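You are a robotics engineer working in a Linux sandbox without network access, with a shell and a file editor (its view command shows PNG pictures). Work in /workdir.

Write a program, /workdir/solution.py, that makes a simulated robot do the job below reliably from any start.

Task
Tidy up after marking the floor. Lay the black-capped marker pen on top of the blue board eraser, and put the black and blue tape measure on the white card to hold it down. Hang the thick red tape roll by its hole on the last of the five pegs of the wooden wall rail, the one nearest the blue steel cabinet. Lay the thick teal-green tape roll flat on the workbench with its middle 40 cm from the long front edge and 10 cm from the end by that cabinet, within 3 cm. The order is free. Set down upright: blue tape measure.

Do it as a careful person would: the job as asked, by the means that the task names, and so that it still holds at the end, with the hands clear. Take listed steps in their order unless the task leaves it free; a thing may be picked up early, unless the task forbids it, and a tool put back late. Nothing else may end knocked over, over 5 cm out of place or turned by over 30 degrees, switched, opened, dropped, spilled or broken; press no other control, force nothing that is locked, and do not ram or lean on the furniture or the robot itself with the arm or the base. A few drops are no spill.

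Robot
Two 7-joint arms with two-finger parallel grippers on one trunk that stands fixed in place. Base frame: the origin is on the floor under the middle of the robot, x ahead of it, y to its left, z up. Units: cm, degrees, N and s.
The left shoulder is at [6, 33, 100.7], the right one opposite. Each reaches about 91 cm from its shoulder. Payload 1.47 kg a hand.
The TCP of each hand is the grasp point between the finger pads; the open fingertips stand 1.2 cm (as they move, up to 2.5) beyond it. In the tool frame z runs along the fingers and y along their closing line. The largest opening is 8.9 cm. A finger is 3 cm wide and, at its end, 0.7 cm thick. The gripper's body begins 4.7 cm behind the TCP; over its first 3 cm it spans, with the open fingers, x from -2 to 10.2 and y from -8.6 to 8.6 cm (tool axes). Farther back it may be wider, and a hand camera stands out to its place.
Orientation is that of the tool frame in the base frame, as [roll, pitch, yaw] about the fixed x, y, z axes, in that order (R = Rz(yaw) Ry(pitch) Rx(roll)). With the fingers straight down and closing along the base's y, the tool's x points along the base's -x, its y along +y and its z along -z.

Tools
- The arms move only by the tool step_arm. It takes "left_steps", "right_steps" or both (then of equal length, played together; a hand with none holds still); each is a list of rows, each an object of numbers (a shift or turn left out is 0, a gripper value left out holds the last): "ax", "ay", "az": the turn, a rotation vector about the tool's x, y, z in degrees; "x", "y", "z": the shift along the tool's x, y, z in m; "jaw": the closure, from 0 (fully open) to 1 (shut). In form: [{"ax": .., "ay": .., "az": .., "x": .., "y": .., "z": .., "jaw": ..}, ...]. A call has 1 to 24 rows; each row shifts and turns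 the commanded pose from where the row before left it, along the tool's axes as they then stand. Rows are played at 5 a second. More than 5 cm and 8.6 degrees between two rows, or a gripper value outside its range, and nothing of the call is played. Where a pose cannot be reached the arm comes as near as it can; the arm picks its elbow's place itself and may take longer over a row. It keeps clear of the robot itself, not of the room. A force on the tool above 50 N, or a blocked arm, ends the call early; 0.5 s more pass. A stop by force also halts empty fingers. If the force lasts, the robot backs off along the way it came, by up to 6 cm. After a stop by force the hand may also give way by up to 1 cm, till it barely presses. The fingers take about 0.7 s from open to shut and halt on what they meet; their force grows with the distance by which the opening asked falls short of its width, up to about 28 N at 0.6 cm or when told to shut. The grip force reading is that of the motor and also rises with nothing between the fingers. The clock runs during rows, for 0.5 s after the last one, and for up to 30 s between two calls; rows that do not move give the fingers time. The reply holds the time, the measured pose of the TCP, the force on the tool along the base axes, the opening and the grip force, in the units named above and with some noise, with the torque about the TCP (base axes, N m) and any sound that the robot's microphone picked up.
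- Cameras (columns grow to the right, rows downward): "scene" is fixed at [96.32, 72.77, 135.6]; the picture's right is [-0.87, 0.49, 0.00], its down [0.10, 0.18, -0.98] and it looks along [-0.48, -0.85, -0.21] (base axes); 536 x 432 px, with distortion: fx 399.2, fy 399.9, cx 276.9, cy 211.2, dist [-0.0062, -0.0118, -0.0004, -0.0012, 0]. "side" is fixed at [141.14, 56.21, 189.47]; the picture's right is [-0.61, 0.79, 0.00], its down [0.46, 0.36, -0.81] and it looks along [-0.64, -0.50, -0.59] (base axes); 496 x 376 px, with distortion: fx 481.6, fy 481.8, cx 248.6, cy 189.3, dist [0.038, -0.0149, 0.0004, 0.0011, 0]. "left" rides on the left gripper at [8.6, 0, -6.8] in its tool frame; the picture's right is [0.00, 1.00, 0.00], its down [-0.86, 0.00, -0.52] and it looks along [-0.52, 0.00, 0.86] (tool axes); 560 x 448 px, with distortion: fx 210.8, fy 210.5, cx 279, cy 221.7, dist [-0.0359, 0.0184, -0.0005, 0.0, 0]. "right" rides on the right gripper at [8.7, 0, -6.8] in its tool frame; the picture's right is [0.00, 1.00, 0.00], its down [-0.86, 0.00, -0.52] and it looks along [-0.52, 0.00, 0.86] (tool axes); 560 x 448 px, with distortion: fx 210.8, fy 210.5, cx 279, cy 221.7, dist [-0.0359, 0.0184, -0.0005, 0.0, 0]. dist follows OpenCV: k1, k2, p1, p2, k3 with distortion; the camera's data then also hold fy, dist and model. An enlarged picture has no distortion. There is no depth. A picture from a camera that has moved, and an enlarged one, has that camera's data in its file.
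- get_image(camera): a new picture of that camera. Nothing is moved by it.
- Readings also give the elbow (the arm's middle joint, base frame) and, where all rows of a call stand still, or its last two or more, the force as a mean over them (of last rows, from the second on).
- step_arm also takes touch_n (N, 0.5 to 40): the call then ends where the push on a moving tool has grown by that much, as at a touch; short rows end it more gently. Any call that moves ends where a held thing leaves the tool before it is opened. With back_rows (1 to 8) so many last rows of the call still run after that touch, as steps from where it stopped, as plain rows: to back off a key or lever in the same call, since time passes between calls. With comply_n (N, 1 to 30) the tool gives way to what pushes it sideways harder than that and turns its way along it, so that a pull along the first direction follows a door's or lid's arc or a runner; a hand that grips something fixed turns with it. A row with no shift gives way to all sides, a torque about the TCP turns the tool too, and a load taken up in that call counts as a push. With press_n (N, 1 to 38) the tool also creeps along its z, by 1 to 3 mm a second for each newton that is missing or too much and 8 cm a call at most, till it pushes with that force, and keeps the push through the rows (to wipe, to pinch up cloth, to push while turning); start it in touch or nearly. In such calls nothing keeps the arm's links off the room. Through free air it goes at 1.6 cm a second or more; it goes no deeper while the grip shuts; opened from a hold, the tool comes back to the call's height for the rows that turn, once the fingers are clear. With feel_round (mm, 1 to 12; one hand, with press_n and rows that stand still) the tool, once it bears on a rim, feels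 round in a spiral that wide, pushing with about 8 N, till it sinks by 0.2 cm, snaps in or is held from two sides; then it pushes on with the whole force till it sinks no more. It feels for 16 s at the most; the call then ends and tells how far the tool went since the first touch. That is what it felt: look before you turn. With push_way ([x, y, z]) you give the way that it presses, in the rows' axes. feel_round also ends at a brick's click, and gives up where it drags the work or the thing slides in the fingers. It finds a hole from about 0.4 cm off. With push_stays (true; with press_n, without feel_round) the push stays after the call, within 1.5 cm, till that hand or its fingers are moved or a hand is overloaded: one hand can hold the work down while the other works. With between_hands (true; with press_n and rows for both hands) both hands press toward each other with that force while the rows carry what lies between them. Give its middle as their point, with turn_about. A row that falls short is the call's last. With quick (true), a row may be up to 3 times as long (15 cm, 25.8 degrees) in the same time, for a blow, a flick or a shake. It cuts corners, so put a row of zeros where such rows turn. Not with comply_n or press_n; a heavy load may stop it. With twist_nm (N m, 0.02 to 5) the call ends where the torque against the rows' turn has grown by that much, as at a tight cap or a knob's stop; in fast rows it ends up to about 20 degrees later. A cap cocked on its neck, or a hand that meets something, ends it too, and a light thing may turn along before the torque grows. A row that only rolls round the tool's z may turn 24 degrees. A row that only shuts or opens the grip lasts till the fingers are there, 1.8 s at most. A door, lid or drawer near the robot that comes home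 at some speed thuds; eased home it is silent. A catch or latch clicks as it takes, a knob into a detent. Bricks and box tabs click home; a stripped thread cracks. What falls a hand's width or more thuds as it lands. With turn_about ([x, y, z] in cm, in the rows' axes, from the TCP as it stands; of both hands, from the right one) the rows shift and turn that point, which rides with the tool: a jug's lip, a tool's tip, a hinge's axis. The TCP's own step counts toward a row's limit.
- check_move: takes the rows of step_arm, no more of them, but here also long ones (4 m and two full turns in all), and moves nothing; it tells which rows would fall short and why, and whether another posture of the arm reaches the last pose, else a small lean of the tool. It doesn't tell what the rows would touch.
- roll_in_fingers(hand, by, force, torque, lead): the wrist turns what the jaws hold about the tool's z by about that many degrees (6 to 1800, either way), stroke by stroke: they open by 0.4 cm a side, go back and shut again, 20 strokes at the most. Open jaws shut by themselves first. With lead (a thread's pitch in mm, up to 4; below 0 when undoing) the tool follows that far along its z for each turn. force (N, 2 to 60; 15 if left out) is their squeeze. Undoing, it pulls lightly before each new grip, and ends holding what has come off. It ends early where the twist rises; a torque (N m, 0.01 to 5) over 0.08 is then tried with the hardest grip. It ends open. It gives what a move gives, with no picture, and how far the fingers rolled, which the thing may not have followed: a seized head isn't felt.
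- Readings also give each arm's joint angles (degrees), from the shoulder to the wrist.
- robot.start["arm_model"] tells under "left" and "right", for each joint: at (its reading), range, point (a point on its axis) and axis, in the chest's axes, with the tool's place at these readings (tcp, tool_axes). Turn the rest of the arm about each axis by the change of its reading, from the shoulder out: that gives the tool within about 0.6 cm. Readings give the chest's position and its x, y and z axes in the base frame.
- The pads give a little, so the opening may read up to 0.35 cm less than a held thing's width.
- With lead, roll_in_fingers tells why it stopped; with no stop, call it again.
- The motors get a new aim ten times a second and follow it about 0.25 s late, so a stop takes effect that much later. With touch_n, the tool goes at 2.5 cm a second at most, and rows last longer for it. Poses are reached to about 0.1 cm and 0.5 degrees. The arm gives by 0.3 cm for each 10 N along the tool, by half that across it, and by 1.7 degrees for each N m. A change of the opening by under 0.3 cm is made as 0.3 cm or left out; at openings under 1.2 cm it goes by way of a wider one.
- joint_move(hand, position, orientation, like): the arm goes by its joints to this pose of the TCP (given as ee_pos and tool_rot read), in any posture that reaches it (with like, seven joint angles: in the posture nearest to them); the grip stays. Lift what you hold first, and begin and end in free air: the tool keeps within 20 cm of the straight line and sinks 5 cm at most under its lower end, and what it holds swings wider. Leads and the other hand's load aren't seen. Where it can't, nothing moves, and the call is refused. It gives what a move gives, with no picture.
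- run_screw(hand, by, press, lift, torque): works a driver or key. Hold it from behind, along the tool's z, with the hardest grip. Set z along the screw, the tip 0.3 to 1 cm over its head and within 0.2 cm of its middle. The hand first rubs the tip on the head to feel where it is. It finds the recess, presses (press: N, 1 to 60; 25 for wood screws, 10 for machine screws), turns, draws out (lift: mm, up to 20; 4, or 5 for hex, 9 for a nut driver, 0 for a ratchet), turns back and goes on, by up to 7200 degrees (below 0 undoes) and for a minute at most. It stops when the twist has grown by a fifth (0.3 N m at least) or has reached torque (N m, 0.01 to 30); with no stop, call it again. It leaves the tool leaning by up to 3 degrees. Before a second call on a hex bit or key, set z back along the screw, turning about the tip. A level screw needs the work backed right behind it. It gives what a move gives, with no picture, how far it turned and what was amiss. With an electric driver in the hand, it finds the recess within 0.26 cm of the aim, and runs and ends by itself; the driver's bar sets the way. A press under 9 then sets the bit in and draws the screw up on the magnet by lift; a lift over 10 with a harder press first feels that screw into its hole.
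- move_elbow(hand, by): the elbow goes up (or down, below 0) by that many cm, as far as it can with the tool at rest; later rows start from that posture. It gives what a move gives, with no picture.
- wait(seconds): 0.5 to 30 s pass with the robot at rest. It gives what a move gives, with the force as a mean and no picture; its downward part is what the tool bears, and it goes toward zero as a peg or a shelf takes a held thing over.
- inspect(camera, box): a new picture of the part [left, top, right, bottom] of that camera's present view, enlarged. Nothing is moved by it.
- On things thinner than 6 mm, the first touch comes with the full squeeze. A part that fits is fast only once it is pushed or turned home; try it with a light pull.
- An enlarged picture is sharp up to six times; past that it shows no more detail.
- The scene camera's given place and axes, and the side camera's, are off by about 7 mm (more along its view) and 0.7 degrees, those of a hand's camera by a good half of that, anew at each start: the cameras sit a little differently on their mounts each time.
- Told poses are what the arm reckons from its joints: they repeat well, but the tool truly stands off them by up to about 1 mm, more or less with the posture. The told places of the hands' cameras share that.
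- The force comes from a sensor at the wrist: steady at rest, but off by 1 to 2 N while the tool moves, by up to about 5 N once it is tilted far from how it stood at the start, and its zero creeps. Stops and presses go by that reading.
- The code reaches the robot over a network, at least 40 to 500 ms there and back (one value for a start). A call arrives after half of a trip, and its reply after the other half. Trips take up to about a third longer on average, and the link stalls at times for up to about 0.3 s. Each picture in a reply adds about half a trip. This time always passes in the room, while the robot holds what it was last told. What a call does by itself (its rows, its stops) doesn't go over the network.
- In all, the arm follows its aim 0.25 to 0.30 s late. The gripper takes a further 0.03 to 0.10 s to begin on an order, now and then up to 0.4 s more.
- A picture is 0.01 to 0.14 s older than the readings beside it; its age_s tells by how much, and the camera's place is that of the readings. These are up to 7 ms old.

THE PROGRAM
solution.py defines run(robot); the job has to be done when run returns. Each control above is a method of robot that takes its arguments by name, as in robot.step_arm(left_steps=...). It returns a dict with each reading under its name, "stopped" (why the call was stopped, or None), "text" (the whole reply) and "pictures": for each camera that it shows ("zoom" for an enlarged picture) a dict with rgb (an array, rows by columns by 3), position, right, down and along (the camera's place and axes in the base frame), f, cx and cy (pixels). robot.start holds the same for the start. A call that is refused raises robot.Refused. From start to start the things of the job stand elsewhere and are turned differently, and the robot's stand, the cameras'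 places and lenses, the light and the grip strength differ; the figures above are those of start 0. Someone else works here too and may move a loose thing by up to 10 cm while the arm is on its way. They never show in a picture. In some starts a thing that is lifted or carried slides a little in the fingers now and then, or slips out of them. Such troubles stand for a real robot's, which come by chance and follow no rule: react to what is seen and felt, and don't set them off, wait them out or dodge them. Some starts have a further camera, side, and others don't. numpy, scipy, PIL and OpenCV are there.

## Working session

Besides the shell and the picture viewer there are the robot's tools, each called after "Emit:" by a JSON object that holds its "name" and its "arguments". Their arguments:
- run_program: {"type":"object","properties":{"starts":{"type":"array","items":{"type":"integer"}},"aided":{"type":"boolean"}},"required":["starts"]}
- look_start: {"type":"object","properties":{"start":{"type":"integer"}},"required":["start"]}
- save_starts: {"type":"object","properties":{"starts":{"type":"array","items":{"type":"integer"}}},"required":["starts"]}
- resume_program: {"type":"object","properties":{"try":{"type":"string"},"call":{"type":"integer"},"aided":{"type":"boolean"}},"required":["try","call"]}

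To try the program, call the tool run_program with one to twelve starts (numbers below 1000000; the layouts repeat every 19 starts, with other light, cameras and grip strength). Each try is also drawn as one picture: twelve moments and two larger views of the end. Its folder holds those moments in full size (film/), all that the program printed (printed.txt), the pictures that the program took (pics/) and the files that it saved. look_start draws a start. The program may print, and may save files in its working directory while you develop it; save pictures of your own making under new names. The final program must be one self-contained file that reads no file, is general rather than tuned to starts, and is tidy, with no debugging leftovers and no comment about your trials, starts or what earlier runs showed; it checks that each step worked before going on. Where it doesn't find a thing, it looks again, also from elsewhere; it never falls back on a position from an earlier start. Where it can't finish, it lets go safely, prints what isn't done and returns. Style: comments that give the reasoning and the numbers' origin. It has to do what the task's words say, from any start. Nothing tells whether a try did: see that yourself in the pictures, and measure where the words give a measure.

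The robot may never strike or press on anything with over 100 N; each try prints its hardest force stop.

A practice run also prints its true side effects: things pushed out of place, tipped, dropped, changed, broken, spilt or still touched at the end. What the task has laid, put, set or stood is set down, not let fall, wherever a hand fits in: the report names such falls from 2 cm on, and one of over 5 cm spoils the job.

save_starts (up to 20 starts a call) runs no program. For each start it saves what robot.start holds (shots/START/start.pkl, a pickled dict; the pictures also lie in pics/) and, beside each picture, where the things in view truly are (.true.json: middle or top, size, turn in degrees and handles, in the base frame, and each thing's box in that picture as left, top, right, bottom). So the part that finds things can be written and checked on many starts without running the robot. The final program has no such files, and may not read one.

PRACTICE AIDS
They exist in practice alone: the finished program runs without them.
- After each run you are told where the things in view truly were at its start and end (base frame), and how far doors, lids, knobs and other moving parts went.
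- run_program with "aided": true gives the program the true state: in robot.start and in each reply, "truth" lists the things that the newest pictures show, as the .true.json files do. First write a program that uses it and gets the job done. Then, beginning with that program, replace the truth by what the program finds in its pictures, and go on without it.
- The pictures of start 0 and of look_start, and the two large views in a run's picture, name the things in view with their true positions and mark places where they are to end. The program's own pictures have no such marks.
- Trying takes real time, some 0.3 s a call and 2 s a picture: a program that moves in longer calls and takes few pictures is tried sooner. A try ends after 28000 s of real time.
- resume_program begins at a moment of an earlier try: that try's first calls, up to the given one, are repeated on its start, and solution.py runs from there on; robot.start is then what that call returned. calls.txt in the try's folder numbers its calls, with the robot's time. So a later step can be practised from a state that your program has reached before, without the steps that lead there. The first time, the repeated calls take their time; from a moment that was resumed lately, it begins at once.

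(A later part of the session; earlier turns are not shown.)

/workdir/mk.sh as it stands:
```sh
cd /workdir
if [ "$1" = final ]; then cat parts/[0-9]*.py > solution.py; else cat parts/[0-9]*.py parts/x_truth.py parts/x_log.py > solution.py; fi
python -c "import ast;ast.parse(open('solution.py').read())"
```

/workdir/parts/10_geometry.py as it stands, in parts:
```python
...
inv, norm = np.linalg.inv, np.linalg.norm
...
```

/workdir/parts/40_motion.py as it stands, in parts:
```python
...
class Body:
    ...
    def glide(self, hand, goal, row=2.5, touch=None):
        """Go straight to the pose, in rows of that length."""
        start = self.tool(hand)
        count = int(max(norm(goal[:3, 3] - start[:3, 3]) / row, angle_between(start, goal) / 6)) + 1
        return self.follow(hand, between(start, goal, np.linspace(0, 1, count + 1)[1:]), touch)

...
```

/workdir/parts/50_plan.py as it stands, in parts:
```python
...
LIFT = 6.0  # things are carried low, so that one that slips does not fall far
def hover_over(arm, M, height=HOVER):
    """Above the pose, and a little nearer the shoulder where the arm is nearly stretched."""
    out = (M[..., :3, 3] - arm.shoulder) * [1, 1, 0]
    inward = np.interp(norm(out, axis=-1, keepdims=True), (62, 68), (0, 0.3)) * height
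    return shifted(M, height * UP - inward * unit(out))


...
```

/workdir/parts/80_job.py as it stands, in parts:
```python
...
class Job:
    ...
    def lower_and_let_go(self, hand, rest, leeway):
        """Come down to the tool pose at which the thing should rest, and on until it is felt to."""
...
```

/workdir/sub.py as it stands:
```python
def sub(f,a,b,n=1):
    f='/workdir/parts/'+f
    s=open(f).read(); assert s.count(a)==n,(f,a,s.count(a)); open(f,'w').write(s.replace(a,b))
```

```bash
cd /workdir && cat parts/80_job.py parts/x_log.py parts/x_truth.py
```

```text
# ---------------------------------------------------------------------------------------------
# The job
# ---------------------------------------------------------------------------------------------

# The tall rolls go early, which makes room for the fingers; the marker, which could roll off, last.
ORDER = ("red roll", "tape measure", "teal roll", "marker")
TRIES = 7  # for each thing


class Job:
    def __init__(self, robot):
        self.room = Room()
        self.body = Body(robot, self.room)
        self.plan = Planner(self.body)
        self.eyes = Eyes(self.body)
        self.set_down = set()  # things that the hand itself has let go at their goals
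        self.last_known = {}  # where to look first for a thing that is lost
        self.viewed_from = []
        self.troubles, self.busy_with = dict.fromkeys(ORDER, 0), ORDER[0]

    # ----- looking

    def look(self, wanted, sights, cost, distance):
        """A picture of these points, from elsewhere than the latest ones."""
        for hand, q in self.plan.viewpoints(wanted, sights, cost, distance, self.viewed_from[-5:]):
            try:
                self.body.travel(hand, q)
            except NoWay:
                continue
            view = self.look_from_here(hand)
            self.viewed_from.append(view.eye)
            return view
        raise Trouble("no arm reaches a viewpoint")

    def look_from_here(self, hand):
        if hand not in self.body.held and self.body.opening(hand) < WIDEST - 0.15:
            self.body.set_opening(hand, WIDEST)
        return self.eyes.look(hand)

    def look_down(self, middle, radius, distance):
        way, lean = np.vstack([[0, 0], grid(range(0, 360, 45), (15, 30))]).T
        return self.look(middle + ring(radius, (0,), 16), Rz(way) @ Ry(180 - lean), (lean / 13) ** 2, distance)

    def look_at_rail(self, from_left):
        """A level look at the rail's end, from that many degrees left of straight ahead."""
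        room, off = self.room, np.array([0, -7, 7, -14, 14])
        # A wall rail hangs about an arm's reach above a bench.
        middle = room.on_bench(BENCH_DEPTH - 10, 20, 40) if room.peg is None else room.peg[:3, 3]
        wanted = middle + np.array([[8, -PEG_SPACING, 0], [0, 0, 6], [0, 0, -9], [-8, PEG_SPACING / 2, 0]]) @ room.bench[:3, :3].T
        wanted = np.vstack([wanted, 5 * middle - wanted.sum(0)])
        return self.look(wanted, room.bench[:3, :3] @ Rz(off - from_left) @ Ry(90), (off / 6) ** 2, 30)

    def find_bench(self):
        """From high above, at first over the middle of what both arms reach."""
        for ahead, left in ((50, 12), (40, 0), (45, 35), (60, 15), (45, -25)):
            self.look_down(np.array([ahead, left, TOP]), 30, 58)
            if self.room.bench is not None:
                self.look_down(self.room.on_bench(26, 20), 26, 48)
                self.look_down(self.room.on_bench(14, 14), 17, 31)  # from close by, a camera's lean matters less
                return
        raise Trouble("the workbench's corner was not found")

    def find_things(self, names):
        """Look where they were last, then over the bench part by part, until these things are seen."""
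        room = self.room
        places = [self.last_known.pop(name) for name in names if name not in room.things and name in self.last_known]
        places += [room.on_bench(x, y) for x, y in ((12, 14), (34, 14), (16, 38), (40, 40), (24, 20), (58, 18), (28, 66))]
        for place in places:
            if all(name in room.things for name in names):
                return
            if place[2] > TOP + HANGING:
                self.look_at_rail(15)
            else:
                self.look_down(place * [1, 1, 0] + TOP * UP, 15, 30)

    def find_peg(self):
        """Views from both sides give the peg's distance."""
        views = [self.look_at_rail(22)]
        for from_left in (-22, 0, 30, -30):
            views.append(self.look_at_rail(from_left))
            for earlier in views[:-1]:
                self.eyes.find_peg([earlier, views[-1]])
                if self.room.peg is not None:
                    return
        raise Trouble("the rail's last peg was not found")

    def in_place(self, name):
        things = self.room.things
        if name not in things or BEARER.get(name, name) not in things:
            return False
        at = things[name]
        if name == "red roll" and self.room.peg is not None:
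            x, y, z = (inv(self.room.peg) @ at)[:3, 3]
            return x > 0 and abs(y) < 2.5 and abs(z + HOLE) < 2.5
        if name not in self.set_down or at[2, 2] < 0.9:
            return False
        if name == "teal roll":
            return norm(at[:3, 3] - self.room.on_bench(*TEAL_SPOT, HALF[name][2])) < 2.2
        bearer = HALF[BEARER[name]]
        offset = (inv(things[BEARER[name]]) @ at)[:3, 3] - (bearer + HALF[name]) * UP
        return (np.abs(offset) < [3.0, bearer[1] - 1.0, 1.0]).all()

    # ----- handling

    def take(self, name, goals):
        body, things, grips = self.body, self.room.things, GRIPS[name]
        _, hand, i = self.plan.choose(name, things[name], goals)
        arm, planned = body.arms[hand], things[name]
        self.last_known[name] = planned[:3, 3]
        body.travel(hand, arm.posture(hover_over(arm, planned @ grips.tool[i]))[0])
        seen = name in self.look_from_here(hand).seen
        if not seen:
            things.pop(name, None)
        if not seen or norm(things[name][:3, 3] - planned[:3, 3]) > 2.5:
            raise Trouble(f"the {name} is no longer where it was")
        # Seen from close by it may call for another grip; take one that is near the hand as it stands.
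        cost = self.plan.grip_costs(hand, name, things[name])
        turn_to = [angle_between(body.tool(hand), things[name] @ tool) for tool in grips.tool]
        cost += np.array(turn_to) / 10
        for i in np.argsort(cost)[:12]:
            if turn_to[i] < 50 and np.isfinite(cost[i] + self.plan.put_costs(hand, name, grips.tool[i], grips.width[i], *goals).min()):
                break
        else:
            raise Trouble(f"the {name} needs another grip")
        planned = things[name]
        grip = planned @ grips.tool[i]
        above = hover_over(arm, grip)
        body.glide(hand, above)
        body.set_opening(hand, grips.opening[i])
        try:
            met = body.glide(hand, grip, touch=6)
            self.eyes.look(hand)  # it may have been moved while the hand came down
            if met:
                raise Trouble(f"the fingers met something on the way to the {name}")
            if name not in things or norm(things[name][:3, 3] - planned[:3, 3]) > 1.0:
                raise Trouble(f"the {name} is not between the fingers")
            body.set_opening(hand, 0)
            if abs(body.opening(hand) - grips.width[i]) > 0.6:
                body.set_opening(hand, grips.opening[i])
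                raise Trouble(f"the fingers did not close on the {name} as planned")
        except Trouble:
            body.balked.append((hand, grip))
            body.glide(hand, above)
            raise
        in_hand = inv(grips.tool[i])  # the pads centre and square it; along them it stays as seen
        in_hand[::2, 3] = (inv(body.tool(hand)) @ things.pop(name))[::2, 3]
        body.held[hand] = (name, in_hand, body.opening(hand))
        self.set_down.discard(name)
        body.glide(hand, hover_over(arm, grip, LIFT), row=1.5)
        return hand

    def best_goal(self, hand, goals, first_pose):
        """Of the goals that the held thing can be brought to, a good one that needs little turning."""
        name, in_hand, width = self.body.held[hand]
        cost = self.plan.put_costs(hand, name, inv(in_hand), width, *goals)
        if not np.isfinite(cost).any():
            raise Trouble(f"the {name} cannot be brought to its goal as it is held")
        q = self.body.arms[hand].posture(first_pose(goals[0], inv(in_hand)))[0]
        best = np.argmin(cost + np.abs(np.nan_to_num(q) - self.body.joints(hand)).max(1) / 100)
        return goals[0][best], q[best]

    def lower_and_let_go(self, hand, rest, leeway):
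        """Come down to the tool pose at which the thing should rest, and on until it is felt to."""
        body = self.body
        name, in_hand, width = body.held[hand]
        if not body.glide(hand, shifted(rest, 1.5 * UP), touch=4) \
                and not body.glide(hand, shifted(rest, -leeway * UP), row=0.15, touch=3):
            raise Trouble(f"nothing was felt under the {name}")
        if body.tool(hand)[2, 3] > rest[2, 3] + leeway + 0.5:
            raise Trouble(f"something is in the way of the {name}")
        del body.held[hand]
        self.room.things[name] = body.tool(hand) @ in_hand
        self.last_known[name] = self.room.things[name][:3, 3]
        self.eyes.doubt.pop(name, None)
        body.set_opening(hand, min(width + 2, WIDEST))

    def put(self, hand, goals, leeway=1.5):
        """Set the held thing down; goals() gives the choices as the room is known just then."""
        body, arm = self.body, self.body.arms[hand]
        for attempt in range(4):
            goal, q = self.best_goal(hand, goals(), lambda goal, grip: hover_over(arm, goal @ grip, LIFT))
            if attempt and norm(arm.tool_at(q)[:3, 3] - body.tool(hand)[:3, 3]) < 2 \
                    and angle_between(arm.tool_at(q), body.tool(hand)) < 25:
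                break
            body.travel(hand, q)
            self.eyes.look(hand)
        rest = goal @ inv(body.held[hand][1])
        body.glide(hand, hover_over(arm, rest, LIFT))
        self.lower_and_let_go(hand, rest, leeway)
        body.glide(hand, hover_over(arm, body.tool(hand)), row=2)
        self.look_from_here(hand)

    def hang(self, hand):
        body, name = self.body, "red roll"
        for attempt in range(2):
            goal, q = self.best_goal(hand, self.plan.goals(name), lambda *held: self.plan.hanging_way(*held)[0])
            if not attempt:
                body.travel(hand, q)
                self.eyes.look(hand)  # the roll may have slid as it was tipped up
        away, before, inside, rest = self.plan.hanging_way(goal, inv(body.held[hand][1]))
        body.glide(hand, away)
        try:
            body.glide(hand, before)
            # A touch in the last 2 cm is the peg's tip, already through the hole, on the gripper.
            if body.glide(hand, inside, touch=5) and norm(body.tool(hand)[:3, 3] - inside[:3, 3]) > 2:
                raise Trouble("the red roll missed the peg")
            self.lower_and_let_go(hand, rest, 1.5)
        except Trouble:
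            body.glide(hand, shifted(body.tool(hand), (inside[2, 3] - body.tool(hand)[2, 3]) * UP), touch=8)
            body.glide(hand, away)
            if hand in body.held:
                self.room.peg = None  # to be measured anew
            raise
        body.glide(hand, body.tool(hand) @ pose([0, 0, -6]), row=1.5)
        body.glide(hand, shifted(body.tool(hand), -11 * self.room.peg[:3, 0]))
        self.look_from_here(hand)

    def set_aside(self, hand):
        """Put the held thing on a free spot, or else on whatever is felt below it."""
        body = self.body
        name, in_hand, width = body.held[hand]
        at = body.tool(hand) @ in_hand
        for R, spot in itertools.product((np.eye(3), at[:3, :3]), self.plan.free_spots(name, at[:3, 3])[:30:3]):
            goals = self.plan.spot_goals(name, spot, R)
            if np.isfinite(self.plan.put_costs(hand, name, inv(in_hand), width, *goals)).any():
                return self.put(hand, lambda: goals, leeway=4)
        self.lower_and_let_go(hand, shifted(body.tool(hand), (TOP + half_height(name, at) - at[2, 3]) * UP), CLUTTER_HEIGHT)

    def recover(self):
        """After a trouble: hands up from among the things, a look from there, and nothing left in them."""
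        body = self.body
        for hand in HANDS:
            tool = body.tool(hand)
            if tool[2, 3] < TOP + HANGING:
                body.glide(hand, hover_over(body.arms[hand], tool, max(0, TOP + 11 - tool[2, 3])), row=1.5)
                self.look_from_here(hand)
            if hand in body.held:
                self.set_aside(hand)

    # ----- the order of work

    def move(self, name, goals):
        hand = self.take(name, goals)
        if name == "red roll":
            self.hang(hand)
        else:
            self.put(hand, lambda: self.plan.goals(name))
        self.set_down.add(name)

    def check(self):
        """A last look at everything, and a closer one at what that does not show."""
        seen = self.look_down(self.room.on_bench(24, 20), 26, 44).seen
        for name in filter(self.in_place, ORDER):
            if name == "red roll":
                self.look_at_rail(15)
            elif name not in seen:
                seen = seen | self.look_down(self.room.things[name][:3, 3], 8, 22).seen

    def is_direct(self, name):
        """Whether one grip brings the thing to its goal."""
        return self.plan.choose(name, self.room.things[name], self.plan.goals(name))[1] is not None

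    def hinders(self, name, others):
        at = self.room.things.pop(name)
        hinders = any(self.is_direct(other) for other in others if other != name)
        self.room.things[name] = at
        return hinders

    def advance(self, todo):
        """Move the first thing that one grip brings to its goal; if there is none, use a stopover."""
        things = self.room.things
        self.busy_with = todo[0]
        self.find_things(todo + [BEARER[name] for name in todo if name in BEARER])
        for name in [name for name in todo if name not in things or BEARER.get(name, name) not in things]:
            print(f"The {name} or its place was not found.")
            self.troubles[name] += 3
            todo.remove(name)
        todo = [name for name in todo if not self.in_place(name)]
        for name in todo:
            self.busy_with = name
            if name == "red roll" and self.room.peg is None:
                return self.find_peg()
            if self.is_direct(name):
                return self.move(name, self.plan.goals(name))
        for name in todo:
            self.busy_with = name
            # A close look first: what seems to be in the way may not be.
            self.look_down(things[name][:3, 3], 13, 26)
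            if any(other not in things or self.is_direct(other) for other in todo):
                self.troubles[name] += 1
                return
            goal_is_free = np.isfinite(self.plan.goals(name)[1]).any()
            goals = self.plan.stopover(name) if goal_is_free or self.hinders(name, todo) else None
            if goals:
                self.troubles[name] += 1
                return self.put(self.take(name, goals), lambda: goals)
        if todo:
            raise Trouble(f"no grip reaches the {self.busy_with} and its goal")

    def attempt(self, step, *args):
        try:
            step(*args)
            return True
        except (Trouble, self.body.robot.Refused) as trouble:
            print(f"At {self.body.reading['time_s']:.0f} s: {trouble}.")
            return False

    def work(self):
        """Each round starts from what has been seen, so a thing that slipped or was moved is done again."""
        if not any(self.attempt(self.find_bench) for _ in range(2)):
            return
        checked = False
        for _ in range(len(ORDER) * TRIES):
            todo = [name for name in ORDER if not self.in_place(name) and self.troubles[name] < TRIES]
            if checked and not todo:
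                return
            todo.sort(key=lambda name: self.troubles[name] // 2)  # the others may be what hinders it
            worked = self.attempt(self.advance, list(todo)) if todo else self.attempt(self.check)
            checked = worked and not todo
            if not worked:
                self.troubles[self.busy_with] += bool(todo)
                if not any(self.attempt(self.recover) for _ in range(3)):
                    return

    def finish(self):
        """Leave nothing in the hands, draw them back, and tell how things stand."""
        for hand in list(self.body.held):
            self.attempt(self.body.glide, hand, shifted(self.body.tool(hand), (TOP + 2 - self.body.tool(hand)[2, 3]) * UP), 0.5, 4)
            self.body.held.pop(hand, None)
            self.body.set_opening(hand, WIDEST)
        for hand in HANDS:
            self.attempt(self.body.park, hand)
        undone = [name for name in ORDER if not self.in_place(name)]
        print("Not done: " + ", ".join(undone) if undone else "All four things are in place.")


def run(robot):
    job = Job(robot)
    job.work()
    job.finish()
import builtins,pickle
def print(*a):
    with open('log.txt','a') as f: builtins.print(*a,file=f)
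DATA=[]; TRUE={}
look0,peg0,run0=Eyes.look,Eyes.find_peg,run
class Spy:
    def __init__(s,robot): s.robot=robot; s.start=robot.start; s.Refused=robot.Refused
    def __getattr__(s,n): return getattr(s.robot,n)
    def get_image(s,camera):
        s.last=s.robot.get_image(camera=camera); return s.last
    def step_arm(s,**k):
        r=s.robot.step_arm(**k)
        if r['stopped'] and 'as much as was asked' not in r['stopped']: print('   stopped:',r['stopped'])
        return r
def look(s,hand):
    import inspect as I
    held,things=dict(s.body.held),dict(s.room.things); v=look0(s,hand); r=s.body.robot.last
    p=dict(r['pictures'][hand]); p['png']=cv2.imencode('.png',p.pop('rgb'))[1]
    rd={k:x for k,x in s.body.reading.items() if k not in('pictures','truth','arm_model')}
    tag='/'.join([f.function for f in I.stack()[1:6] if f.function not in ('look','look_from_here')][:2][::-1])
    DATA.append(dict(pic=p,hand=hand,reading=rd,held=held,truth=r.get('truth',[]),tag=tag,things=things,after=dict(s.room.things),seen=set(v.seen),bench=s.room.bench,peg=s.room.peg))
    o=[]; now=truth_things(r.get('truth',[])); TRUE.update(now)
    for n in LOOKS:
        if n in s.room.things:
            M=s.room.things[n]
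            if n in things and norm(M[:3,3]-things[n][:3,3])>1.5 or n not in things and len(DATA)>2: o.append(f'{n} now at {M[:3,3]} up {M[2,2]:.0f}')
            if n in now and n in v.seen:
                e=M[:3,3]-now[n][:3,3]; a=0 if n in ROLLS else (heading(M[:3,0])-heading(now[n][:3,0])+90)%180-90
                if norm(e)>0.9 or abs(a)>8: o.append(f'{n} ERR {e} {a:.0f}')
        elif n in things or len(DATA)==2: o.append(n+' LOST')
    print(f"{len(DATA)-1} {rd['time_s']:.0f}s",tag,hand,s.body.tool(hand)[:3,3],*['\n   ! '+x for x in o])
    return v
Eyes.look=look
def run(robot):
    np.set_printoptions(precision=1,suppress=True,linewidth=170)
    try: run0(Spy(robot))
    finally:
        st=dict(robot.start); st['pictures']={h:p for h,p in st['pictures'].items() if h in HANDS}
        pickle.dump((st,DATA),open('data.pkl','wb'))
def truth_things(truth):
    out={}
    for t in truth:
        n={'marker pen':'marker','board eraser':'eraser','tape measure':'tape measure','index card':'card'}.get(t['name'])
        if t['name']=='floor tape roll': n='red roll' if max(t['size'])>11.3 else 'teal roll'
        if n: out[n]=pose(t['centre'],Rz(t['yaw']+(90 if n=='eraser' else 0)))
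    return out
def truth_bench(truth):
    t=[t for t in truth if t['name']=='fifth tape peg'][0]
    R=Rz(t['yaw']+90); c=np.array(t['top'])-R@[66.5,20,0]; c[2]=90
    B=pose(c,R)
    return B,B@pose([61.7,20,40.2])
```

```bash
cd /workdir && sh mk.sh && ls runs | tail -30
```

```text
010_start34
010_start36
010_start37
011_start16
012_start16
013_start15
013_start16
013_start17
013_start18
013_start19
013_start2
013_start27
013_start3
013_start5
013_start9
014_start39
014_start40
014_start41
014_start42
014_start43
014_start44
015_start40
015_start41
015_start42
015_start45
015_start46
015_start47
015_start48
015_start49
016_start8
```

Emit:
{"name": "resume_program", "arguments": {"try": "006_start8", "call": 28, "aided": true}}

```text
start 8: the program ran to its end; ended at 401 s after 160 calls; force stops 0; side effects: none; picture: runs/017_start8/film.png
truly, at the start (base frame, cm): marker pen middle [44.8, 5.4, 90.9], turned -134.0 degrees; board eraser middle [51.0, -19.4, 91.5], turned 47.0 degrees; tape measure middle [57.1, -14.3, 93.3], turned 127.0 degrees; index card middle [80.0, 2.8, 90.1], turned -114.0 degrees; floor tape roll middle [67.5, -23.4, 92.5], turned -124.0 degrees; fifth tape peg top [93.0, -36.4, 130.6], turned -135.0 degrees; floor tape roll middle [60.5, 3.1, 92.5], turned 97.0 degrees; workbench top top [146.7, 40.7, 90.0], turned 135.0 degrees
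truly, at the end (base frame, cm): marker pen middle [51.0, -19.3, 93.9], turned 136.0 degrees; board eraser middle [51.0, -19.4, 91.5], turned 47.0 degrees; tape measure middle [81.2, 4.0, 93.6], turned 86.0 degrees; index card middle [81.3, 4.1, 90.1], turned -109.0 degrees; floor tape roll middle [92.1, -35.4, 127.0], turned -107.0 degrees; fifth tape peg top [93.0, -36.4, 130.6], turned -135.0 degrees; floor tape roll middle [67.2, -25.1, 92.5], turned 64.0 degrees; rubber stamp middle [48.1, -41.0, 93.8], turned -135.0 degrees; lid middle [55.2, -73.5, 108.3], turned 135.0 degrees; first aid cabinet door middle [43.6, -77.6, 148.0], turned to 0.0 degrees (shut 0.0, open 105.0)
truly, parts that move: top drawer slides from 0 (shut) to 455 (open) mm: 0 at the start, 0 to 0 on the way, 0 at the end; second drawer slides from 0 (shut) to 455 (open) mm: 0 at the start, 0 to 0 on the way, 0 at the end; first aid cabinet door turns from 0 (shut) to 105 (open) degrees: 0 at the start, 0 to 0 on the way, 0 at the end
```

```bash
cd /workdir && cat runs/017_start8/log.txt
```

```text
0 74s find_bench/look_down left [ 33.7  19.1 137.2]
1 83s find_bench/look_down right [ 49.7 -18.3 133.8] 
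   ! red roll LOST 
   ! card ERR [ 1.   0.5 -0.3] 0
2 87s find_bench/look_down right [ 53.8  -6.5 117. ]
3 91s find_things/look_down right [ 36.7  -4.1 113.6]
4 95s find_things/look_down right [ 55.  -26.2 113.7]
5 102s find_things/look_down left [ 59.3  20.3 113.6]
6 111s find_things/look_down right [ 72.5 -12.6 110.2]
7 116s find_things/look_down right [ 58.4  -3.8 111. ] 
   ! card ERR [ 0.8  0.4 -0.3] -2
8 120s find_things/look_down right [ 69.2 -35.8 105.8]
9 128s find_things/look_down left [ 81.1  28.3 110.2]
The red roll or its place was not found.
10 139s move/take right [ 56.1   3.3 102. ]
11 148s move/take right [55.8  3.1 94. ]
12 155s move/put right [ 64.1 -21.9  99.9]
13 168s move/put right [ 63.4 -22.8 102.9] 
   ! teal roll ERR [-0.2 -0.2  0.9] 0
14 171s find_things/look_down right [ 50.5  -2.7 116. ]
15 174s find_things/look_down right [ 61.1 -20.4 111. ] 
   ! teal roll ERR [-0.2 -0.2  0.9] 0
16 181s find_things/look_down left [ 59.2  20.5 113.6]
17 185s find_things/look_down left [ 70.9   1.7 110.2] 
   ! teal roll ERR [0.1 0.5 0.9] 0
18 189s find_things/look_down left [ 52.1   2.  113.7] 
   ! teal roll ERR [0.  0.3 0.9] 0 
   ! tape measure ERR [ 0.5 -0.  -0.2] -9
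19 202s find_things/look_down right [ 73.5 -27.4 114.2]
20 210s find_things/look_down left [ 81.   28.2 110.2]
The red roll or its place was not found.
21 220s move/take right [ 44.9   5.3 100.8]
22 228s move/take right [45.   5.4 92.7] 
   ! marker LOST
At 231 s: the marker is not between the fingers.
23 233s attempt/recover right [ 45.    5.3 101. ]
24 236s find_things/look_down right [ 31.    3.5 113.6] 
   ! marker now at [52.7  9.2 90.9] up 1
25 240s find_things/look_down right [ 39.4 -10.6 113.6]
26 244s find_things/look_down right [ 54.8 -26.  113.6]
27 248s find_things/look_down right [ 59.1   3.7 113.6]
28 251s find_things/look_down right [ 72.2 -12.5 110.3]
29 256s find_things/look_down right [ 49.5  -8.3 113.7]
30 259s find_things/look_down right [ 68.4 -32.  105.2]
31 267s find_things/look_down left [ 80.9  28.4 110.3]
The red roll or its place was not found.
32 278s move/take right [ 52.5   8.8 100.8]
33 286s move/take right [52.8  9.4 92.7]
34 294s move/put right [ 51.  -19.5 101.6]
35 307s move/put right [ 51.  -19.4 103.7]
36 316s advance/look_down left [ 66.7   4.8 107.2]
37 323s advance/take left [ 74.9   0.7 100.8]
38 331s advance/take left [77.1 -0.3 92.7]
39 338s advance/put left [49.3 -0.9 98.8]
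40 350s advance/put left [ 49.2  -0.9 100.5]
41 356s move/take left [ 49.7  -0.5 100.5]
42 364s move/take left [49.6 -0.4 92.4]
43 376s move/put left [ 78.7   4.8 100.2]
44 388s move/put left [ 78.    5.  102.2]
45 397s check/look_down right [ 48.2 -12.3 130.1]
Not done: red roll
```

View /workdir/runs/017_start8/film.png

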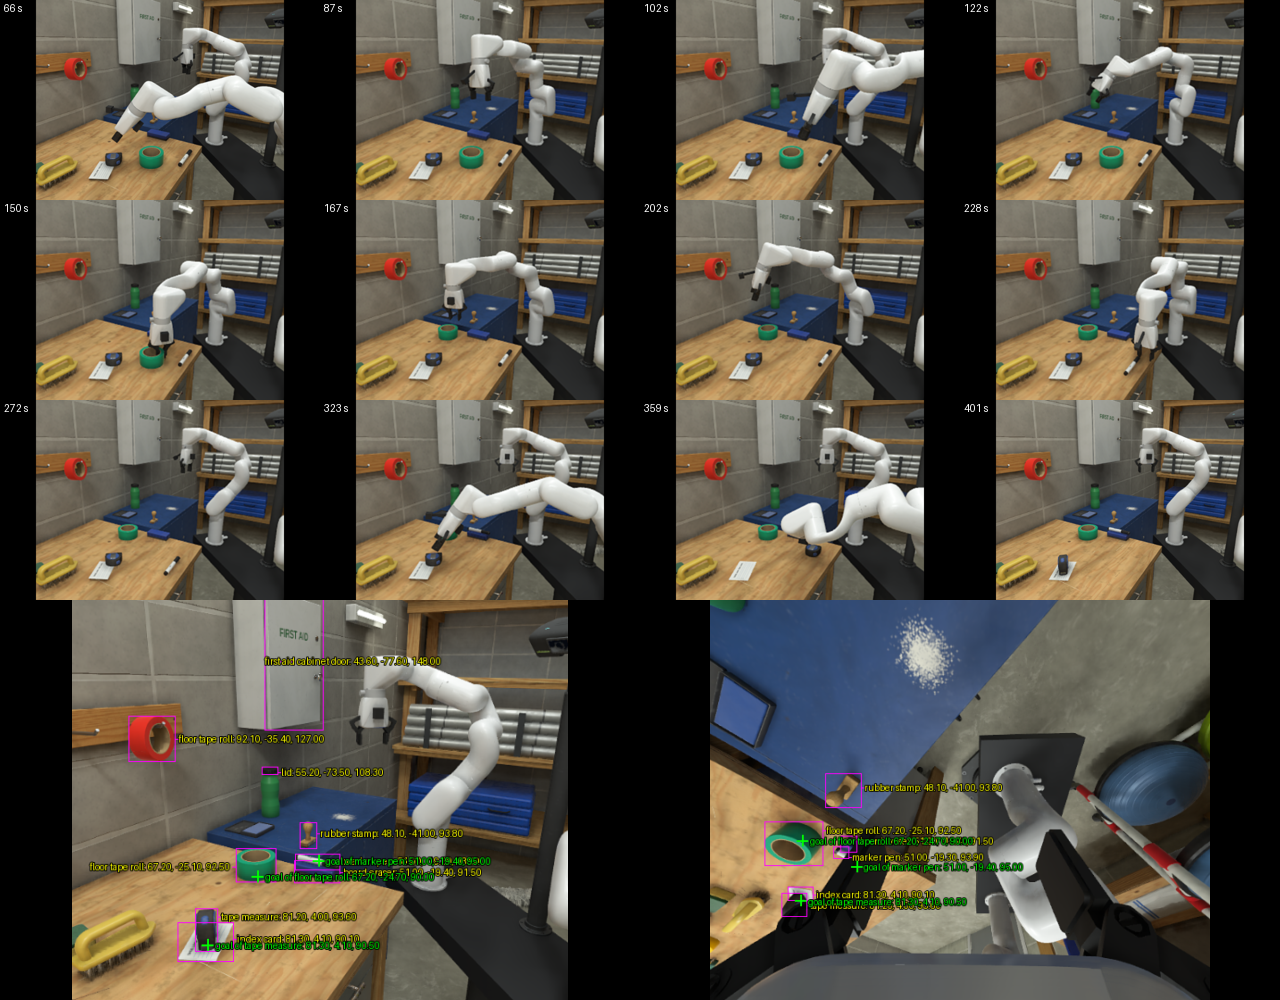

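```bash
cd /workdir && cat > e14.py <<'EOF'
from sub import sub
sub('parts/80_job.py','''        rest = goal @ inv(body.held[hand][1])
        body.glide(hand, hover_over(arm, rest, LIFT))
        self.lower_and_let_go(hand, rest, leeway)
''','''        name, in_hand, _ = body.held[hand]
        rest = goal @ inv(in_hand)
        body.glide(hand, hover_over(arm, rest, LIFT))
        self.lower_and_let_go(hand, rest, leeway)
        self.room.things[name][2, 3] = goal[2, 3]  # however far it slid in the fingers, it now rests there
''')
EOF
python e14.py && sh mk.sh
```

```text
Traceback (most recent call last):
  File "/workdir/e14.py", line 2, in <module>
    sub('parts/80_job.py','''        rest = goal @ inv(body.held[hand][1])
    ~~~^^^^^^^^^^^^^^^^^^^^^^^^^^^^^^^^^^^^^^^^^^^^^^^^^^^^^^^^^^^^^^^^^^^
  File "/workdir/sub.py", line 3, in sub
    s=open(f).read(); assert s.count(a)==n,(f,a,s.count(a)); open(f,'w').write(s.replace(a,b))
      ~~~~^^^
FileNotFoundError: [Errno 2] No such file or directory: '/workdir/parts/parts/80_job.py'
```

Emit:
{"name": "run_program", "arguments": {"starts": [50,51,52,53,54,55,56,57,58,59,60,61], "aided": true}}

```text
start 50: the program ran to its end; ended at 170 s after 91 calls; force stops 0; side effects: none; picture: runs/018_start50/film.png
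truly, at the start (base frame, cm): marker pen middle [25.0, 27.3, 90.9], turned -70.0 degrees; board eraser middle [38.1, 27.8, 91.5], turned -107.0 degrees; tape measure middle [49.9, 32.0, 93.3], turned -9.0 degrees; index card middle [57.6, 45.2, 90.1], turned -37.0 degrees; floor tape roll middle [61.3, 30.2, 92.5], turned 176.0 degrees; fifth tape peg top [86.5, 40.0, 130.6], turned -90.0 degrees; floor tape roll middle [31.4, 44.4, 92.5], turned -162.0 degrees; workbench top top [70.0, 132.5, 90.0], turned -180.0 degrees
truly, at the end (base frame, cm): marker pen middle [37.6, 27.9, 93.9], turned -18.0 degrees; board eraser middle [38.1, 27.8, 91.5], turned -107.0 degrees; tape measure middle [57.5, 45.4, 93.6], turned -23.0 degrees; index card middle [57.6, 45.2, 90.1], turned -37.0 degrees; floor tape roll middle [85.0, 40.0, 127.0], turned -85.0 degrees; fifth tape peg top [86.5, 40.0, 130.6], turned -90.0 degrees; floor tape roll middle [60.5, 29.8, 92.5], turned -133.0 degrees; workbench top top [70.0, 132.5, 90.0], turned -180.0 degrees

start 51: the program ran to its end; ended at 190 s after 98 calls; force stops 0; side effects: none; picture: runs/018_start51/film.png
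truly, at the start (base frame, cm): marker pen middle [25.2, 22.6, 90.9], turned 162.0 degrees; board eraser middle [43.1, 25.4, 91.5], turned 99.0 degrees; tape measure middle [65.3, 18.3, 93.3], turned 42.0 degrees; index card middle [46.6, 61.2, 90.1], turned -38.0 degrees; floor tape roll middle [60.2, 30.4, 92.5], turned 0.0 degrees; fifth tape peg top [86.5, 35.0, 130.6], turned -90.0 degrees; floor tape roll middle [52.4, 46.7, 92.5], turned 116.0 degrees; workbench top top [70.0, 127.5, 90.0], turned -180.0 degrees
truly, at the end (base frame, cm): marker pen middle [43.2, 25.0, 93.9], turned 9.0 degrees; board eraser middle [43.1, 25.4, 91.5], turned 98.0 degrees; tape measure middle [46.9, 60.9, 93.6], turned 142.0 degrees; index card middle [46.6, 61.2, 90.1], turned -38.0 degrees; floor tape roll middle [85.5, 35.0, 127.0], turned 93.0 degrees; fifth tape peg top [86.5, 35.0, 130.6], turned -90.0 degrees; floor tape roll middle [60.3, 24.5, 92.5], turned 119.0 degrees
truly, parts that move: second drawer slides from 0 (shut) to 455 (open) mm: 0 at the start, 0 to 0 on the way, 0 at the end; equipment cleaner bottle trigger turns from 0 (shut) to 20 (open) degrees: -0 at the start, -0 to -0 on the way, -0 at the end; first aid cabinet door turns from 0 (shut) to 105 (open) degrees: 0 at the start, 0 to 0 on the way, 0 at the end

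start 52: the program ran to its end; ended at 243 s after 124 calls; force stops 0; side effects: none; picture: runs/018_start52/film.png
truly, at the start (base frame, cm): marker pen middle [42.6, -5.4, 90.9], turned 44.0 degrees; board eraser middle [49.9, -8.7, 91.5], turned 135.0 degrees; tape measure middle [57.8, -18.2, 93.3], turned 69.0 degrees; index card middle [79.6, -10.5, 90.1], turned -9.0 degrees; floor tape roll middle [68.3, -23.6, 92.5], turned 134.0 degrees; fifth tape peg top [93.0, -36.4, 130.6], turned -135.0 degrees; floor tape roll middle [55.4, 9.8, 92.5], turned 85.0 degrees
truly, at the end (base frame, cm): marker pen middle [49.9, -9.1, 93.9], turned 45.0 degrees; board eraser middle [49.9, -8.7, 91.5], turned 135.0 degrees; tape measure middle [79.6, -10.4, 93.6], turned 21.0 degrees; index card middle [79.6, -10.5, 90.1], turned -9.0 degrees; floor tape roll middle [92.2, -35.6, 126.9], turned -135.0 degrees; fifth tape peg top [93.0, -36.4, 130.6], turned -135.0 degrees; floor tape roll middle [67.3, -24.7, 92.5], turned 38.0 degrees; rubber stamp middle [48.1, -41.0, 93.8], turned -135.0 degrees; lid middle [55.2, -73.5, 108.3], turned 135.0 degrees; first aid cabinet door middle [43.6, -77.6, 148.0], turned to 0.0 degrees (shut 0.0, open 105.0)
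truly, parts that move: top drawer slides from 0 (shut) to 455 (open) mm: 0 at the start, 0 to 0 on the way, 0 at the end; second drawer slides from 0 (shut) to 455 (open) mm: 0 at the start, 0 to 0 on the way, 0 at the end; equipment cleaner bottle trigger turns from 0 (shut) to 20 (open) degrees: -0 at the start, -0 to -0 on the way, -0 at the end; first aid cabinet door turns from 0 (shut) to 105 (open) degrees: 0 at the start, 0 to 0 on the way, 0 at the end

start 53: the program ran to its end; ended at 188 s after 97 calls; force stops 0; side effects: none; picture: runs/018_start53/film.png
truly, at the start (base frame, cm): marker pen middle [39.5, -1.7, 90.9], turned -160.0 degrees; board eraser middle [47.2, -13.3, 91.5], turned 49.0 degrees; tape measure middle [80.6, -22.5, 93.3], turned -99.0 degrees; index card middle [70.7, -6.8, 90.1], turned 109.0 degrees; floor tape roll middle [67.2, -24.7, 92.5], turned -45.0 degrees; fifth tape peg top [93.0, -36.4, 130.6], turned -135.0 degrees; floor tape roll middle [55.2, 9.2, 92.5], turned -89.0 degrees; workbench top top [146.7, 40.7, 90.0], turned 135.0 degrees
truly, at the end (base frame, cm): marker pen middle [47.4, -13.4, 93.9], turned 137.0 degrees; board eraser middle [47.2, -13.3, 91.5], turned 49.0 degrees; tape measure middle [70.8, -6.7, 93.6], turned -72.0 degrees; index card middle [70.7, -6.8, 90.1], turned 109.0 degrees; floor tape roll middle [92.1, -35.6, 127.0], turned -124.0 degrees; fifth tape peg top [93.0, -36.4, 130.6], turned -135.0 degrees; floor tape roll middle [67.5, -25.1, 92.5], turned -150.0 degrees; rubber stamp middle [48.1, -41.0, 93.8], turned -135.0 degrees; lid middle [55.2, -73.5, 108.3], turned 135.0 degrees; first aid cabinet door middle [43.6, -77.6, 148.0], turned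 to 0.0 degrees (shut 0.0, open 105.0)
truly, parts that move: equipment cleaner bottle trigger turns from 0 (shut) to 20 (open) degrees: -0 at the start, -0 to -0 on the way, -0 at the end; top drawer slides from 0 (shut) to 455 (open) mm: 0 at the start, 0 to 0 on the way, 0 at the end; second drawer slides from 0 (shut) to 455 (open) mm: 0 at the start, 0 to 0 on the way, 0 at the end; first aid cabinet door turns from 0 (shut) to 105 (open) degrees: 0 at the start, 0 to 0 on the way, 0 at the end

start 54: the program ran to its end; ended at 159 s after 93 calls; force stops 0; side effects: none; picture: runs/018_start54/film.png
truly, at the start (base frame, cm): marker pen middle [22.7, 26.7, 90.9], turned 66.0 degrees; board eraser middle [36.5, 24.1, 91.5], turned -180.0 degrees; tape measure middle [55.6, 21.9, 93.3], turned -172.0 degrees; index card middle [45.8, 34.1, 90.1], turned -164.0 degrees; floor tape roll middle [61.5, 35.1, 92.5], turned -16.0 degrees; fifth tape peg top [86.5, 35.0, 130.6], turned -90.0 degrees; floor tape roll middle [44.7, 52.9, 92.5], turned 177.0 degrees; workbench top top [70.0, 127.5, 90.0], turned -180.0 degrees
truly, at the end (base frame, cm): marker pen middle [36.5, 24.4, 93.9], turned 91.0 degrees; board eraser middle [36.5, 24.1, 91.5], turned 180.0 degrees; tape measure middle [45.6, 34.1, 93.6], turned -165.0 degrees; index card middle [45.8, 34.1, 90.1], turned -164.0 degrees; floor tape roll middle [85.0, 35.0, 127.0], turned -88.0 degrees; fifth tape peg top [86.5, 35.0, 130.6], turned -90.0 degrees; floor tape roll middle [60.4, 24.7, 92.5], turned 115.0 degrees
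truly, parts that move: equipment cleaner bottle trigger turns from 0 (shut) to 20 (open) degrees: -0 at the start, -0 to -0 on the way, -0 at the end; second drawer slides from 0 (shut) to 455 (open) mm: 0 at the start, 0 to 0 on the way, 0 at the end

start 55: the program ran to its end; ended at 203 s after 108 calls; force stops 0; side effects: none; picture: runs/018_start55/film.png
truly, at the start (base frame, cm): marker pen middle [22.8, 30.6, 90.9], turned 111.0 degrees; board eraser middle [36.5, 34.1, 91.5], turned -180.0 degrees; tape measure middle [45.4, 29.7, 93.3], turned -111.0 degrees; index card middle [44.3, 51.9, 90.1], turned 174.0 degrees; floor tape roll middle [61.6, 33.0, 92.5], turned -151.0 degrees; fifth tape peg top [86.5, 45.0, 130.6], turned -90.0 degrees; floor tape roll middle [27.9, 47.3, 92.5], turned -3.0 degrees
truly, at the end (base frame, cm): marker pen middle [36.6, 34.1, 93.9], turned 89.0 degrees; board eraser middle [36.5, 34.1, 91.5], turned -180.0 degrees; tape measure middle [44.3, 51.9, 93.6], turned -35.0 degrees; index card middle [44.3, 51.9, 90.1], turned 174.0 degrees; floor tape roll middle [85.0, 45.0, 127.0], turned 149.0 degrees; fifth tape peg top [86.5, 45.0, 130.6], turned -90.0 degrees; floor tape roll middle [60.1, 35.0, 92.5], turned 9.0 degrees
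truly, parts that move: equipment cleaner bottle trigger turns from 0 (shut) to 20 (open) degrees: -0 at the start, -0 to -0 on the way, -0 at the end; first aid cabinet door turns from 0 (shut) to 105 (open) degrees: 0 at the start, 0 to 0 on the way, 0 at the end

start 56: the program ran to its end; ended at 204 s after 109 calls; force stops 0; side effects: none; picture: runs/018_start56/film.png
truly, at the start (base frame, cm): marker pen middle [40.9, 5.8, 90.9], turned -61.0 degrees; board eraser middle [51.4, -8.3, 91.5], turned 80.0 degrees; tape measure middle [77.8, -8.9, 93.3], turned -41.0 degrees; index card middle [68.7, 2.8, 90.1], turned 35.0 degrees; floor tape roll middle [71.1, -18.2, 92.5], turned 177.0 degrees; fifth tape peg top [93.0, -29.3, 130.6], turned -135.0 degrees; floor tape roll middle [58.9, 15.8, 92.5], turned 41.0 degrees; workbench top top [146.7, 47.7, 90.0], turned 135.0 degrees
truly, at the end (base frame, cm): marker pen middle [51.4, -8.4, 93.9], turned -10.0 degrees; board eraser middle [51.4, -8.3, 91.5], turned 80.0 degrees; tape measure middle [68.5, 2.5, 93.6], turned -10.0 degrees; index card middle [68.7, 2.8, 90.1], turned 35.0 degrees; floor tape roll middle [92.2, -28.6, 127.0], turned -123.0 degrees; fifth tape peg top [93.0, -29.3, 130.6], turned -135.0 degrees; floor tape roll middle [67.7, -17.8, 92.5], turned 8.0 degrees; workbench top top [146.7, 47.7, 90.0], turned 135.0 degrees; first aid cabinet door middle [43.6, -70.5, 148.0], turned to 0.0 degrees (shut 0.0, open 105.0); lid middle [55.2, -66.5, 108.3], turned 135.0 degrees; rubber stamp middle [48.1, -33.9, 93.8], turned -135.0 degrees; drink bottle middle [55.2, -66.5, 99.4], turned 135.0 degrees
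truly, parts that move: first aid cabinet door turns from 0 (shut) to 105 (open) degrees: 0 at the start, 0 to 0 on the way, 0 at the end; top drawer slides from 0 (shut) to 455 (open) mm: 0 at the start, 0 to 0 on the way, 0 at the end; second drawer slides from 0 (shut) to 455 (open) mm: 0 at the start, 0 to 0 on the way, 0 at the end

start 57: the program ran to its end; ended at 181 s after 99 calls; force stops 0; side effects: none; picture: runs/018_start57/film.png
truly, at the start (base frame, cm): marker pen middle [38.2, 1.7, 90.9], turned 46.0 degrees; board eraser middle [46.4, -5.2, 91.5], turned 135.0 degrees; tape measure middle [56.1, -22.0, 93.3], turned 176.0 degrees; index card middle [69.0, 4.9, 90.1], turned -106.0 degrees; floor tape roll middle [72.6, -16.8, 92.5], turned -172.0 degrees; fifth tape peg top [89.4, -32.9, 130.6], turned -135.0 degrees; floor tape roll middle [49.3, 11.4, 92.5], turned 128.0 degrees; workbench top top [143.2, 44.2, 90.0], turned 135.0 degrees
truly, at the end (base frame, cm): marker pen middle [46.5, -5.3, 93.9], turned 44.0 degrees; board eraser middle [46.4, -5.2, 91.5], turned 135.0 degrees; tape measure middle [69.0, 5.3, 93.6], turned 75.0 degrees; index card middle [69.0, 4.9, 90.1], turned -106.0 degrees; floor tape roll middle [88.5, -32.0, 127.0], turned -134.0 degrees; fifth tape peg top [89.4, -32.9, 130.6], turned -135.0 degrees; floor tape roll middle [63.8, -21.3, 92.5], turned 68.0 degrees; workbench top top [143.2, 44.2, 90.0], turned 135.0 degrees; lid middle [51.6, -70.0, 108.3], turned 135.0 degrees; first aid cabinet door middle [40.0, -74.1, 148.0], turned to 0.0 degrees (shut 0.0, open 105.0); rubber stamp middle [44.5, -37.5, 93.8], turned -135.0 degrees; drink bottle middle [51.6, -70.0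, 99.4], turned 135.0 degrees
truly, parts that move: first aid cabinet door turns from 0 (shut) to 105 (open) degrees: 0 at the start, 0 to 0 on the way, 0 at the end; second drawer slides from 0 (shut) to 455 (open) mm: 0 at the start, 0 to 0 on the way, 0 at the end

start 58: the program ran to its end; ended at 231 s after 114 calls; force stops 0; side effects: none; picture: runs/018_start58/film.png
truly, at the start (base frame, cm): marker pen middle [41.7, 4.1, 90.9], turned -141.0 degrees; board eraser middle [49.8, -14.4, 91.5], turned -173.0 degrees; tape measure middle [59.6, -9.0, 93.3], turned 110.0 degrees; index card middle [71.1, 4.1, 90.1], turned 104.0 degrees; floor tape roll middle [68.2, -20.1, 92.5], turned 122.0 degrees; fifth tape peg top [89.4, -32.9, 130.6], turned -135.0 degrees; floor tape roll middle [55.3, 13.4, 92.5], turned 26.0 degrees
truly, at the end (base frame, cm): marker pen middle [49.9, -14.3, 93.9], turned -85.0 degrees; board eraser middle [49.8, -14.4, 91.5], turned -173.0 degrees; tape measure middle [71.3, 4.0, 93.6], turned 134.0 degrees; index card middle [71.1, 4.1, 90.1], turned 104.0 degrees; floor tape roll middle [88.4, -31.8, 127.0], turned 58.0 degrees; fifth tape peg top [89.4, -32.9, 130.6], turned -135.0 degrees; floor tape roll middle [63.5, -21.2, 92.5], turned -35.0 degrees; lid middle [51.6, -70.0, 108.3], turned 135.0 degrees; first aid cabinet door middle [40.0, -74.1, 148.0], turned to 0.0 degrees (shut 0.0, open 105.0); rubber stamp middle [44.5, -37.5, 93.8], turned -135.0 degrees; drink bottle middle [51.6, -70.0, 99.4], turned 135.0 degrees
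truly, parts that move: first aid cabinet door turns from 0 (shut) to 105 (open) degrees: 0 at the start, 0 to 0 on the way, 0 at the end; top drawer slides from 0 (shut) to 455 (open) mm: 0 at the start, 0 to 0 on the way, 0 at the end; equipment cleaner bottle trigger turns from 0 (shut) to 20 (open) degrees: -0 at the start, -0 to -0 on the way, -0 at the end

start 59: the program ran to its end; ended at 191 s after 93 calls; force stops 0; side effects: none; picture: runs/018_start59/film.png
truly, at the start (base frame, cm): marker pen middle [26.4, 25.0, 90.9], turned -101.0 degrees; board eraser middle [34.5, 30.2, 91.5], turned -6.0 degrees; tape measure middle [46.7, 34.0, 93.3], turned 117.0 degrees; index card middle [45.7, 53.6, 90.1], turned 128.0 degrees; floor tape roll middle [63.3, 32.6, 92.5], turned 61.0 degrees; fifth tape peg top [86.5, 40.0, 130.6], turned -90.0 degrees; floor tape roll middle [27.8, 45.1, 92.5], turned 13.0 degrees; workbench top top [70.0, 132.5, 90.0], turned -180.0 degrees
truly, at the end (base frame, cm): marker pen middle [34.6, 30.6, 93.9], turned -95.0 degrees; board eraser middle [34.5, 30.2, 91.5], turned -6.0 degrees; tape measure middle [45.9, 53.5, 93.6], turned 129.0 degrees; index card middle [45.7, 53.6, 90.1], turned 128.0 degrees; floor tape roll middle [85.1, 40.0, 127.0], turned 89.0 degrees; fifth tape peg top [86.5, 40.0, 130.6], turned -90.0 degrees; floor tape roll middle [60.1, 30.2, 92.5], turned -61.0 degrees
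truly, parts that move: second drawer slides from 0 (shut) to 455 (open) mm: 0 at the start, 0 to 0 on the way, 0 at the end; first aid cabinet door turns from 0 (shut) to 105 (open) degrees: 0 at the start, 0 to 0 on the way, 0 at the end; equipment cleaner bottle trigger turns from 0 (shut) to 20 (open) degrees: -0 at the start, -0 to -0 on the way, -0 at the end

start 60: the program ran to its end; ended at 219 s after 117 calls; force stops 0; side effects: none; picture: runs/018_start60/film.png
truly, at the start (base frame, cm): marker pen middle [36.5, 2.4, 90.9], turned -130.0 degrees; board eraser middle [52.0, 1.2, 91.5], turned 16.0 degrees; tape measure middle [50.4, -14.2, 93.3], turned -160.0 degrees; index card middle [69.6, 5.8, 90.1], turned -50.0 degrees; floor tape roll middle [70.1, -14.7, 92.5], turned 176.0 degrees; fifth tape peg top [89.4, -32.9, 130.6], turned -135.0 degrees; floor tape roll middle [55.8, 19.7, 92.5], turned 57.0 degrees; workbench top top [143.2, 44.2, 90.0], turned 135.0 degrees; rubber stamp middle [44.5, -37.5, 93.8], turned -135.0 degrees; lid middle [51.6, -70.0, 108.3], turned 135.0 degrees
truly, at the end (base frame, cm): marker pen middle [51.9, 1.2, 93.9], turned -73.0 degrees; board eraser middle [52.0, 1.2, 91.5], turned 16.0 degrees; tape measure middle [69.8, 5.8, 93.6], turned 175.0 degrees; index card middle [69.6, 5.8, 90.1], turned -50.0 degrees; floor tape roll middle [88.6, -32.0, 126.9], turned -140.0 degrees; fifth tape peg top [89.4, -32.9, 130.6], turned -135.0 degrees; floor tape roll middle [63.2, -21.5, 92.5], turned 0.0 degrees; lid middle [51.6, -70.0, 108.3], turned 135.0 degrees; first aid cabinet door middle [40.0, -74.1, 148.0], turned to 0.0 degrees (shut 0.0, open 105.0); rubber stamp middle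 [44.5, -37.5, 93.8], turned -135.0 degrees; drink bottle middle [51.6, -70.0, 99.4], turned 135.0 degrees
truly, parts that move: first aid cabinet door turns from 0 (shut) to 105 (open) degrees: 0 at the start, 0 to 0 on the way, 0 at the end; equipment cleaner bottle trigger turns from 0 (shut) to 20 (open) degrees: -0 at the start, -0 to -0 on the way, -0 at the end; top drawer slides from 0 (shut) to 455 (open) mm: 0 at the start, 0 to 0 on the way, 0 at the end; kitchen scale tare button slides from 0 (shut) to 2 (open) mm: -0 at the start, -0 to -0 on the way, -0 at the end; second drawer slides from 0 (shut) to 455 (open) mm: 0 at the start, 0 to 0 on the way, 0 at the end

start 61: the program ran to its end; ended at 202 s after 110 calls; force stops 0; side effects: none; picture: runs/018_start61/film.png
truly, at the start (base frame, cm): marker pen middle [32.5, -5.3, 90.9], turned -54.0 degrees; board eraser middle [44.8, -16.3, 91.5], turned -136.0 degrees; tape measure middle [56.0, -11.3, 93.3], turned -77.0 degrees; index card middle [73.4, -16.4, 90.1], turned -120.0 degrees; floor tape roll middle [58.4, -28.6, 92.5], turned -78.0 degrees; fifth tape peg top [85.9, -36.4, 130.6], turned -135.0 degrees; floor tape roll middle [43.8, 6.2, 92.5], turned 141.0 degrees; workbench top top [139.7, 40.7, 90.0], turned 135.0 degrees
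truly, at the end (base frame, cm): marker pen middle [44.6, -16.5, 93.9], turned -46.0 degrees; board eraser middle [44.8, -16.3, 91.5], turned -136.0 degrees; tape measure middle [73.2, -16.4, 93.6], turned -45.0 degrees; index card middle [73.4, -16.4, 90.1], turned -120.0 degrees; floor tape roll middle [85.4, -35.9, 127.0], turned -140.0 degrees; fifth tape peg top [85.9, -36.4, 130.6], turned -135.0 degrees; floor tape roll middle [59.9, -24.8, 92.5], turned 110.0 degrees; rubber stamp middle [41.0, -41.0, 93.8], turned -135.0 degrees; lid middle [48.1, -73.5, 108.3], turned 135.0 degrees; first aid cabinet door middle [36.5, -77.6, 148.0], turned to 0.0 degrees (shut 0.0, open 105.0); drink bottle middle [48.1, -73.5, 99.4], turned 135.0 degrees
truly, parts that move: top drawer slides from 0 (shut) to 455 (open) mm: 0 at the start, 0 to 0 on the way, 0 at the end; equipment cleaner bottle trigger turns from 0 (shut) to 20 (open) degrees: -0 at the start, -0 to -0 on the way, -0 at the end; second drawer slides from 0 (shut) to 455 (open) mm: 0 at the start, 0 to 0 on the way, 0 at the end; first aid cabinet door turns from 0 (shut) to 105 (open) degrees: 0 at the start, 0 to 0 on the way, 0 at the end; kitchen scale tare button slides from 0 (shut) to 2 (open) mm: -0 at the start, -0 to -0 on the way, -0 at the end
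```

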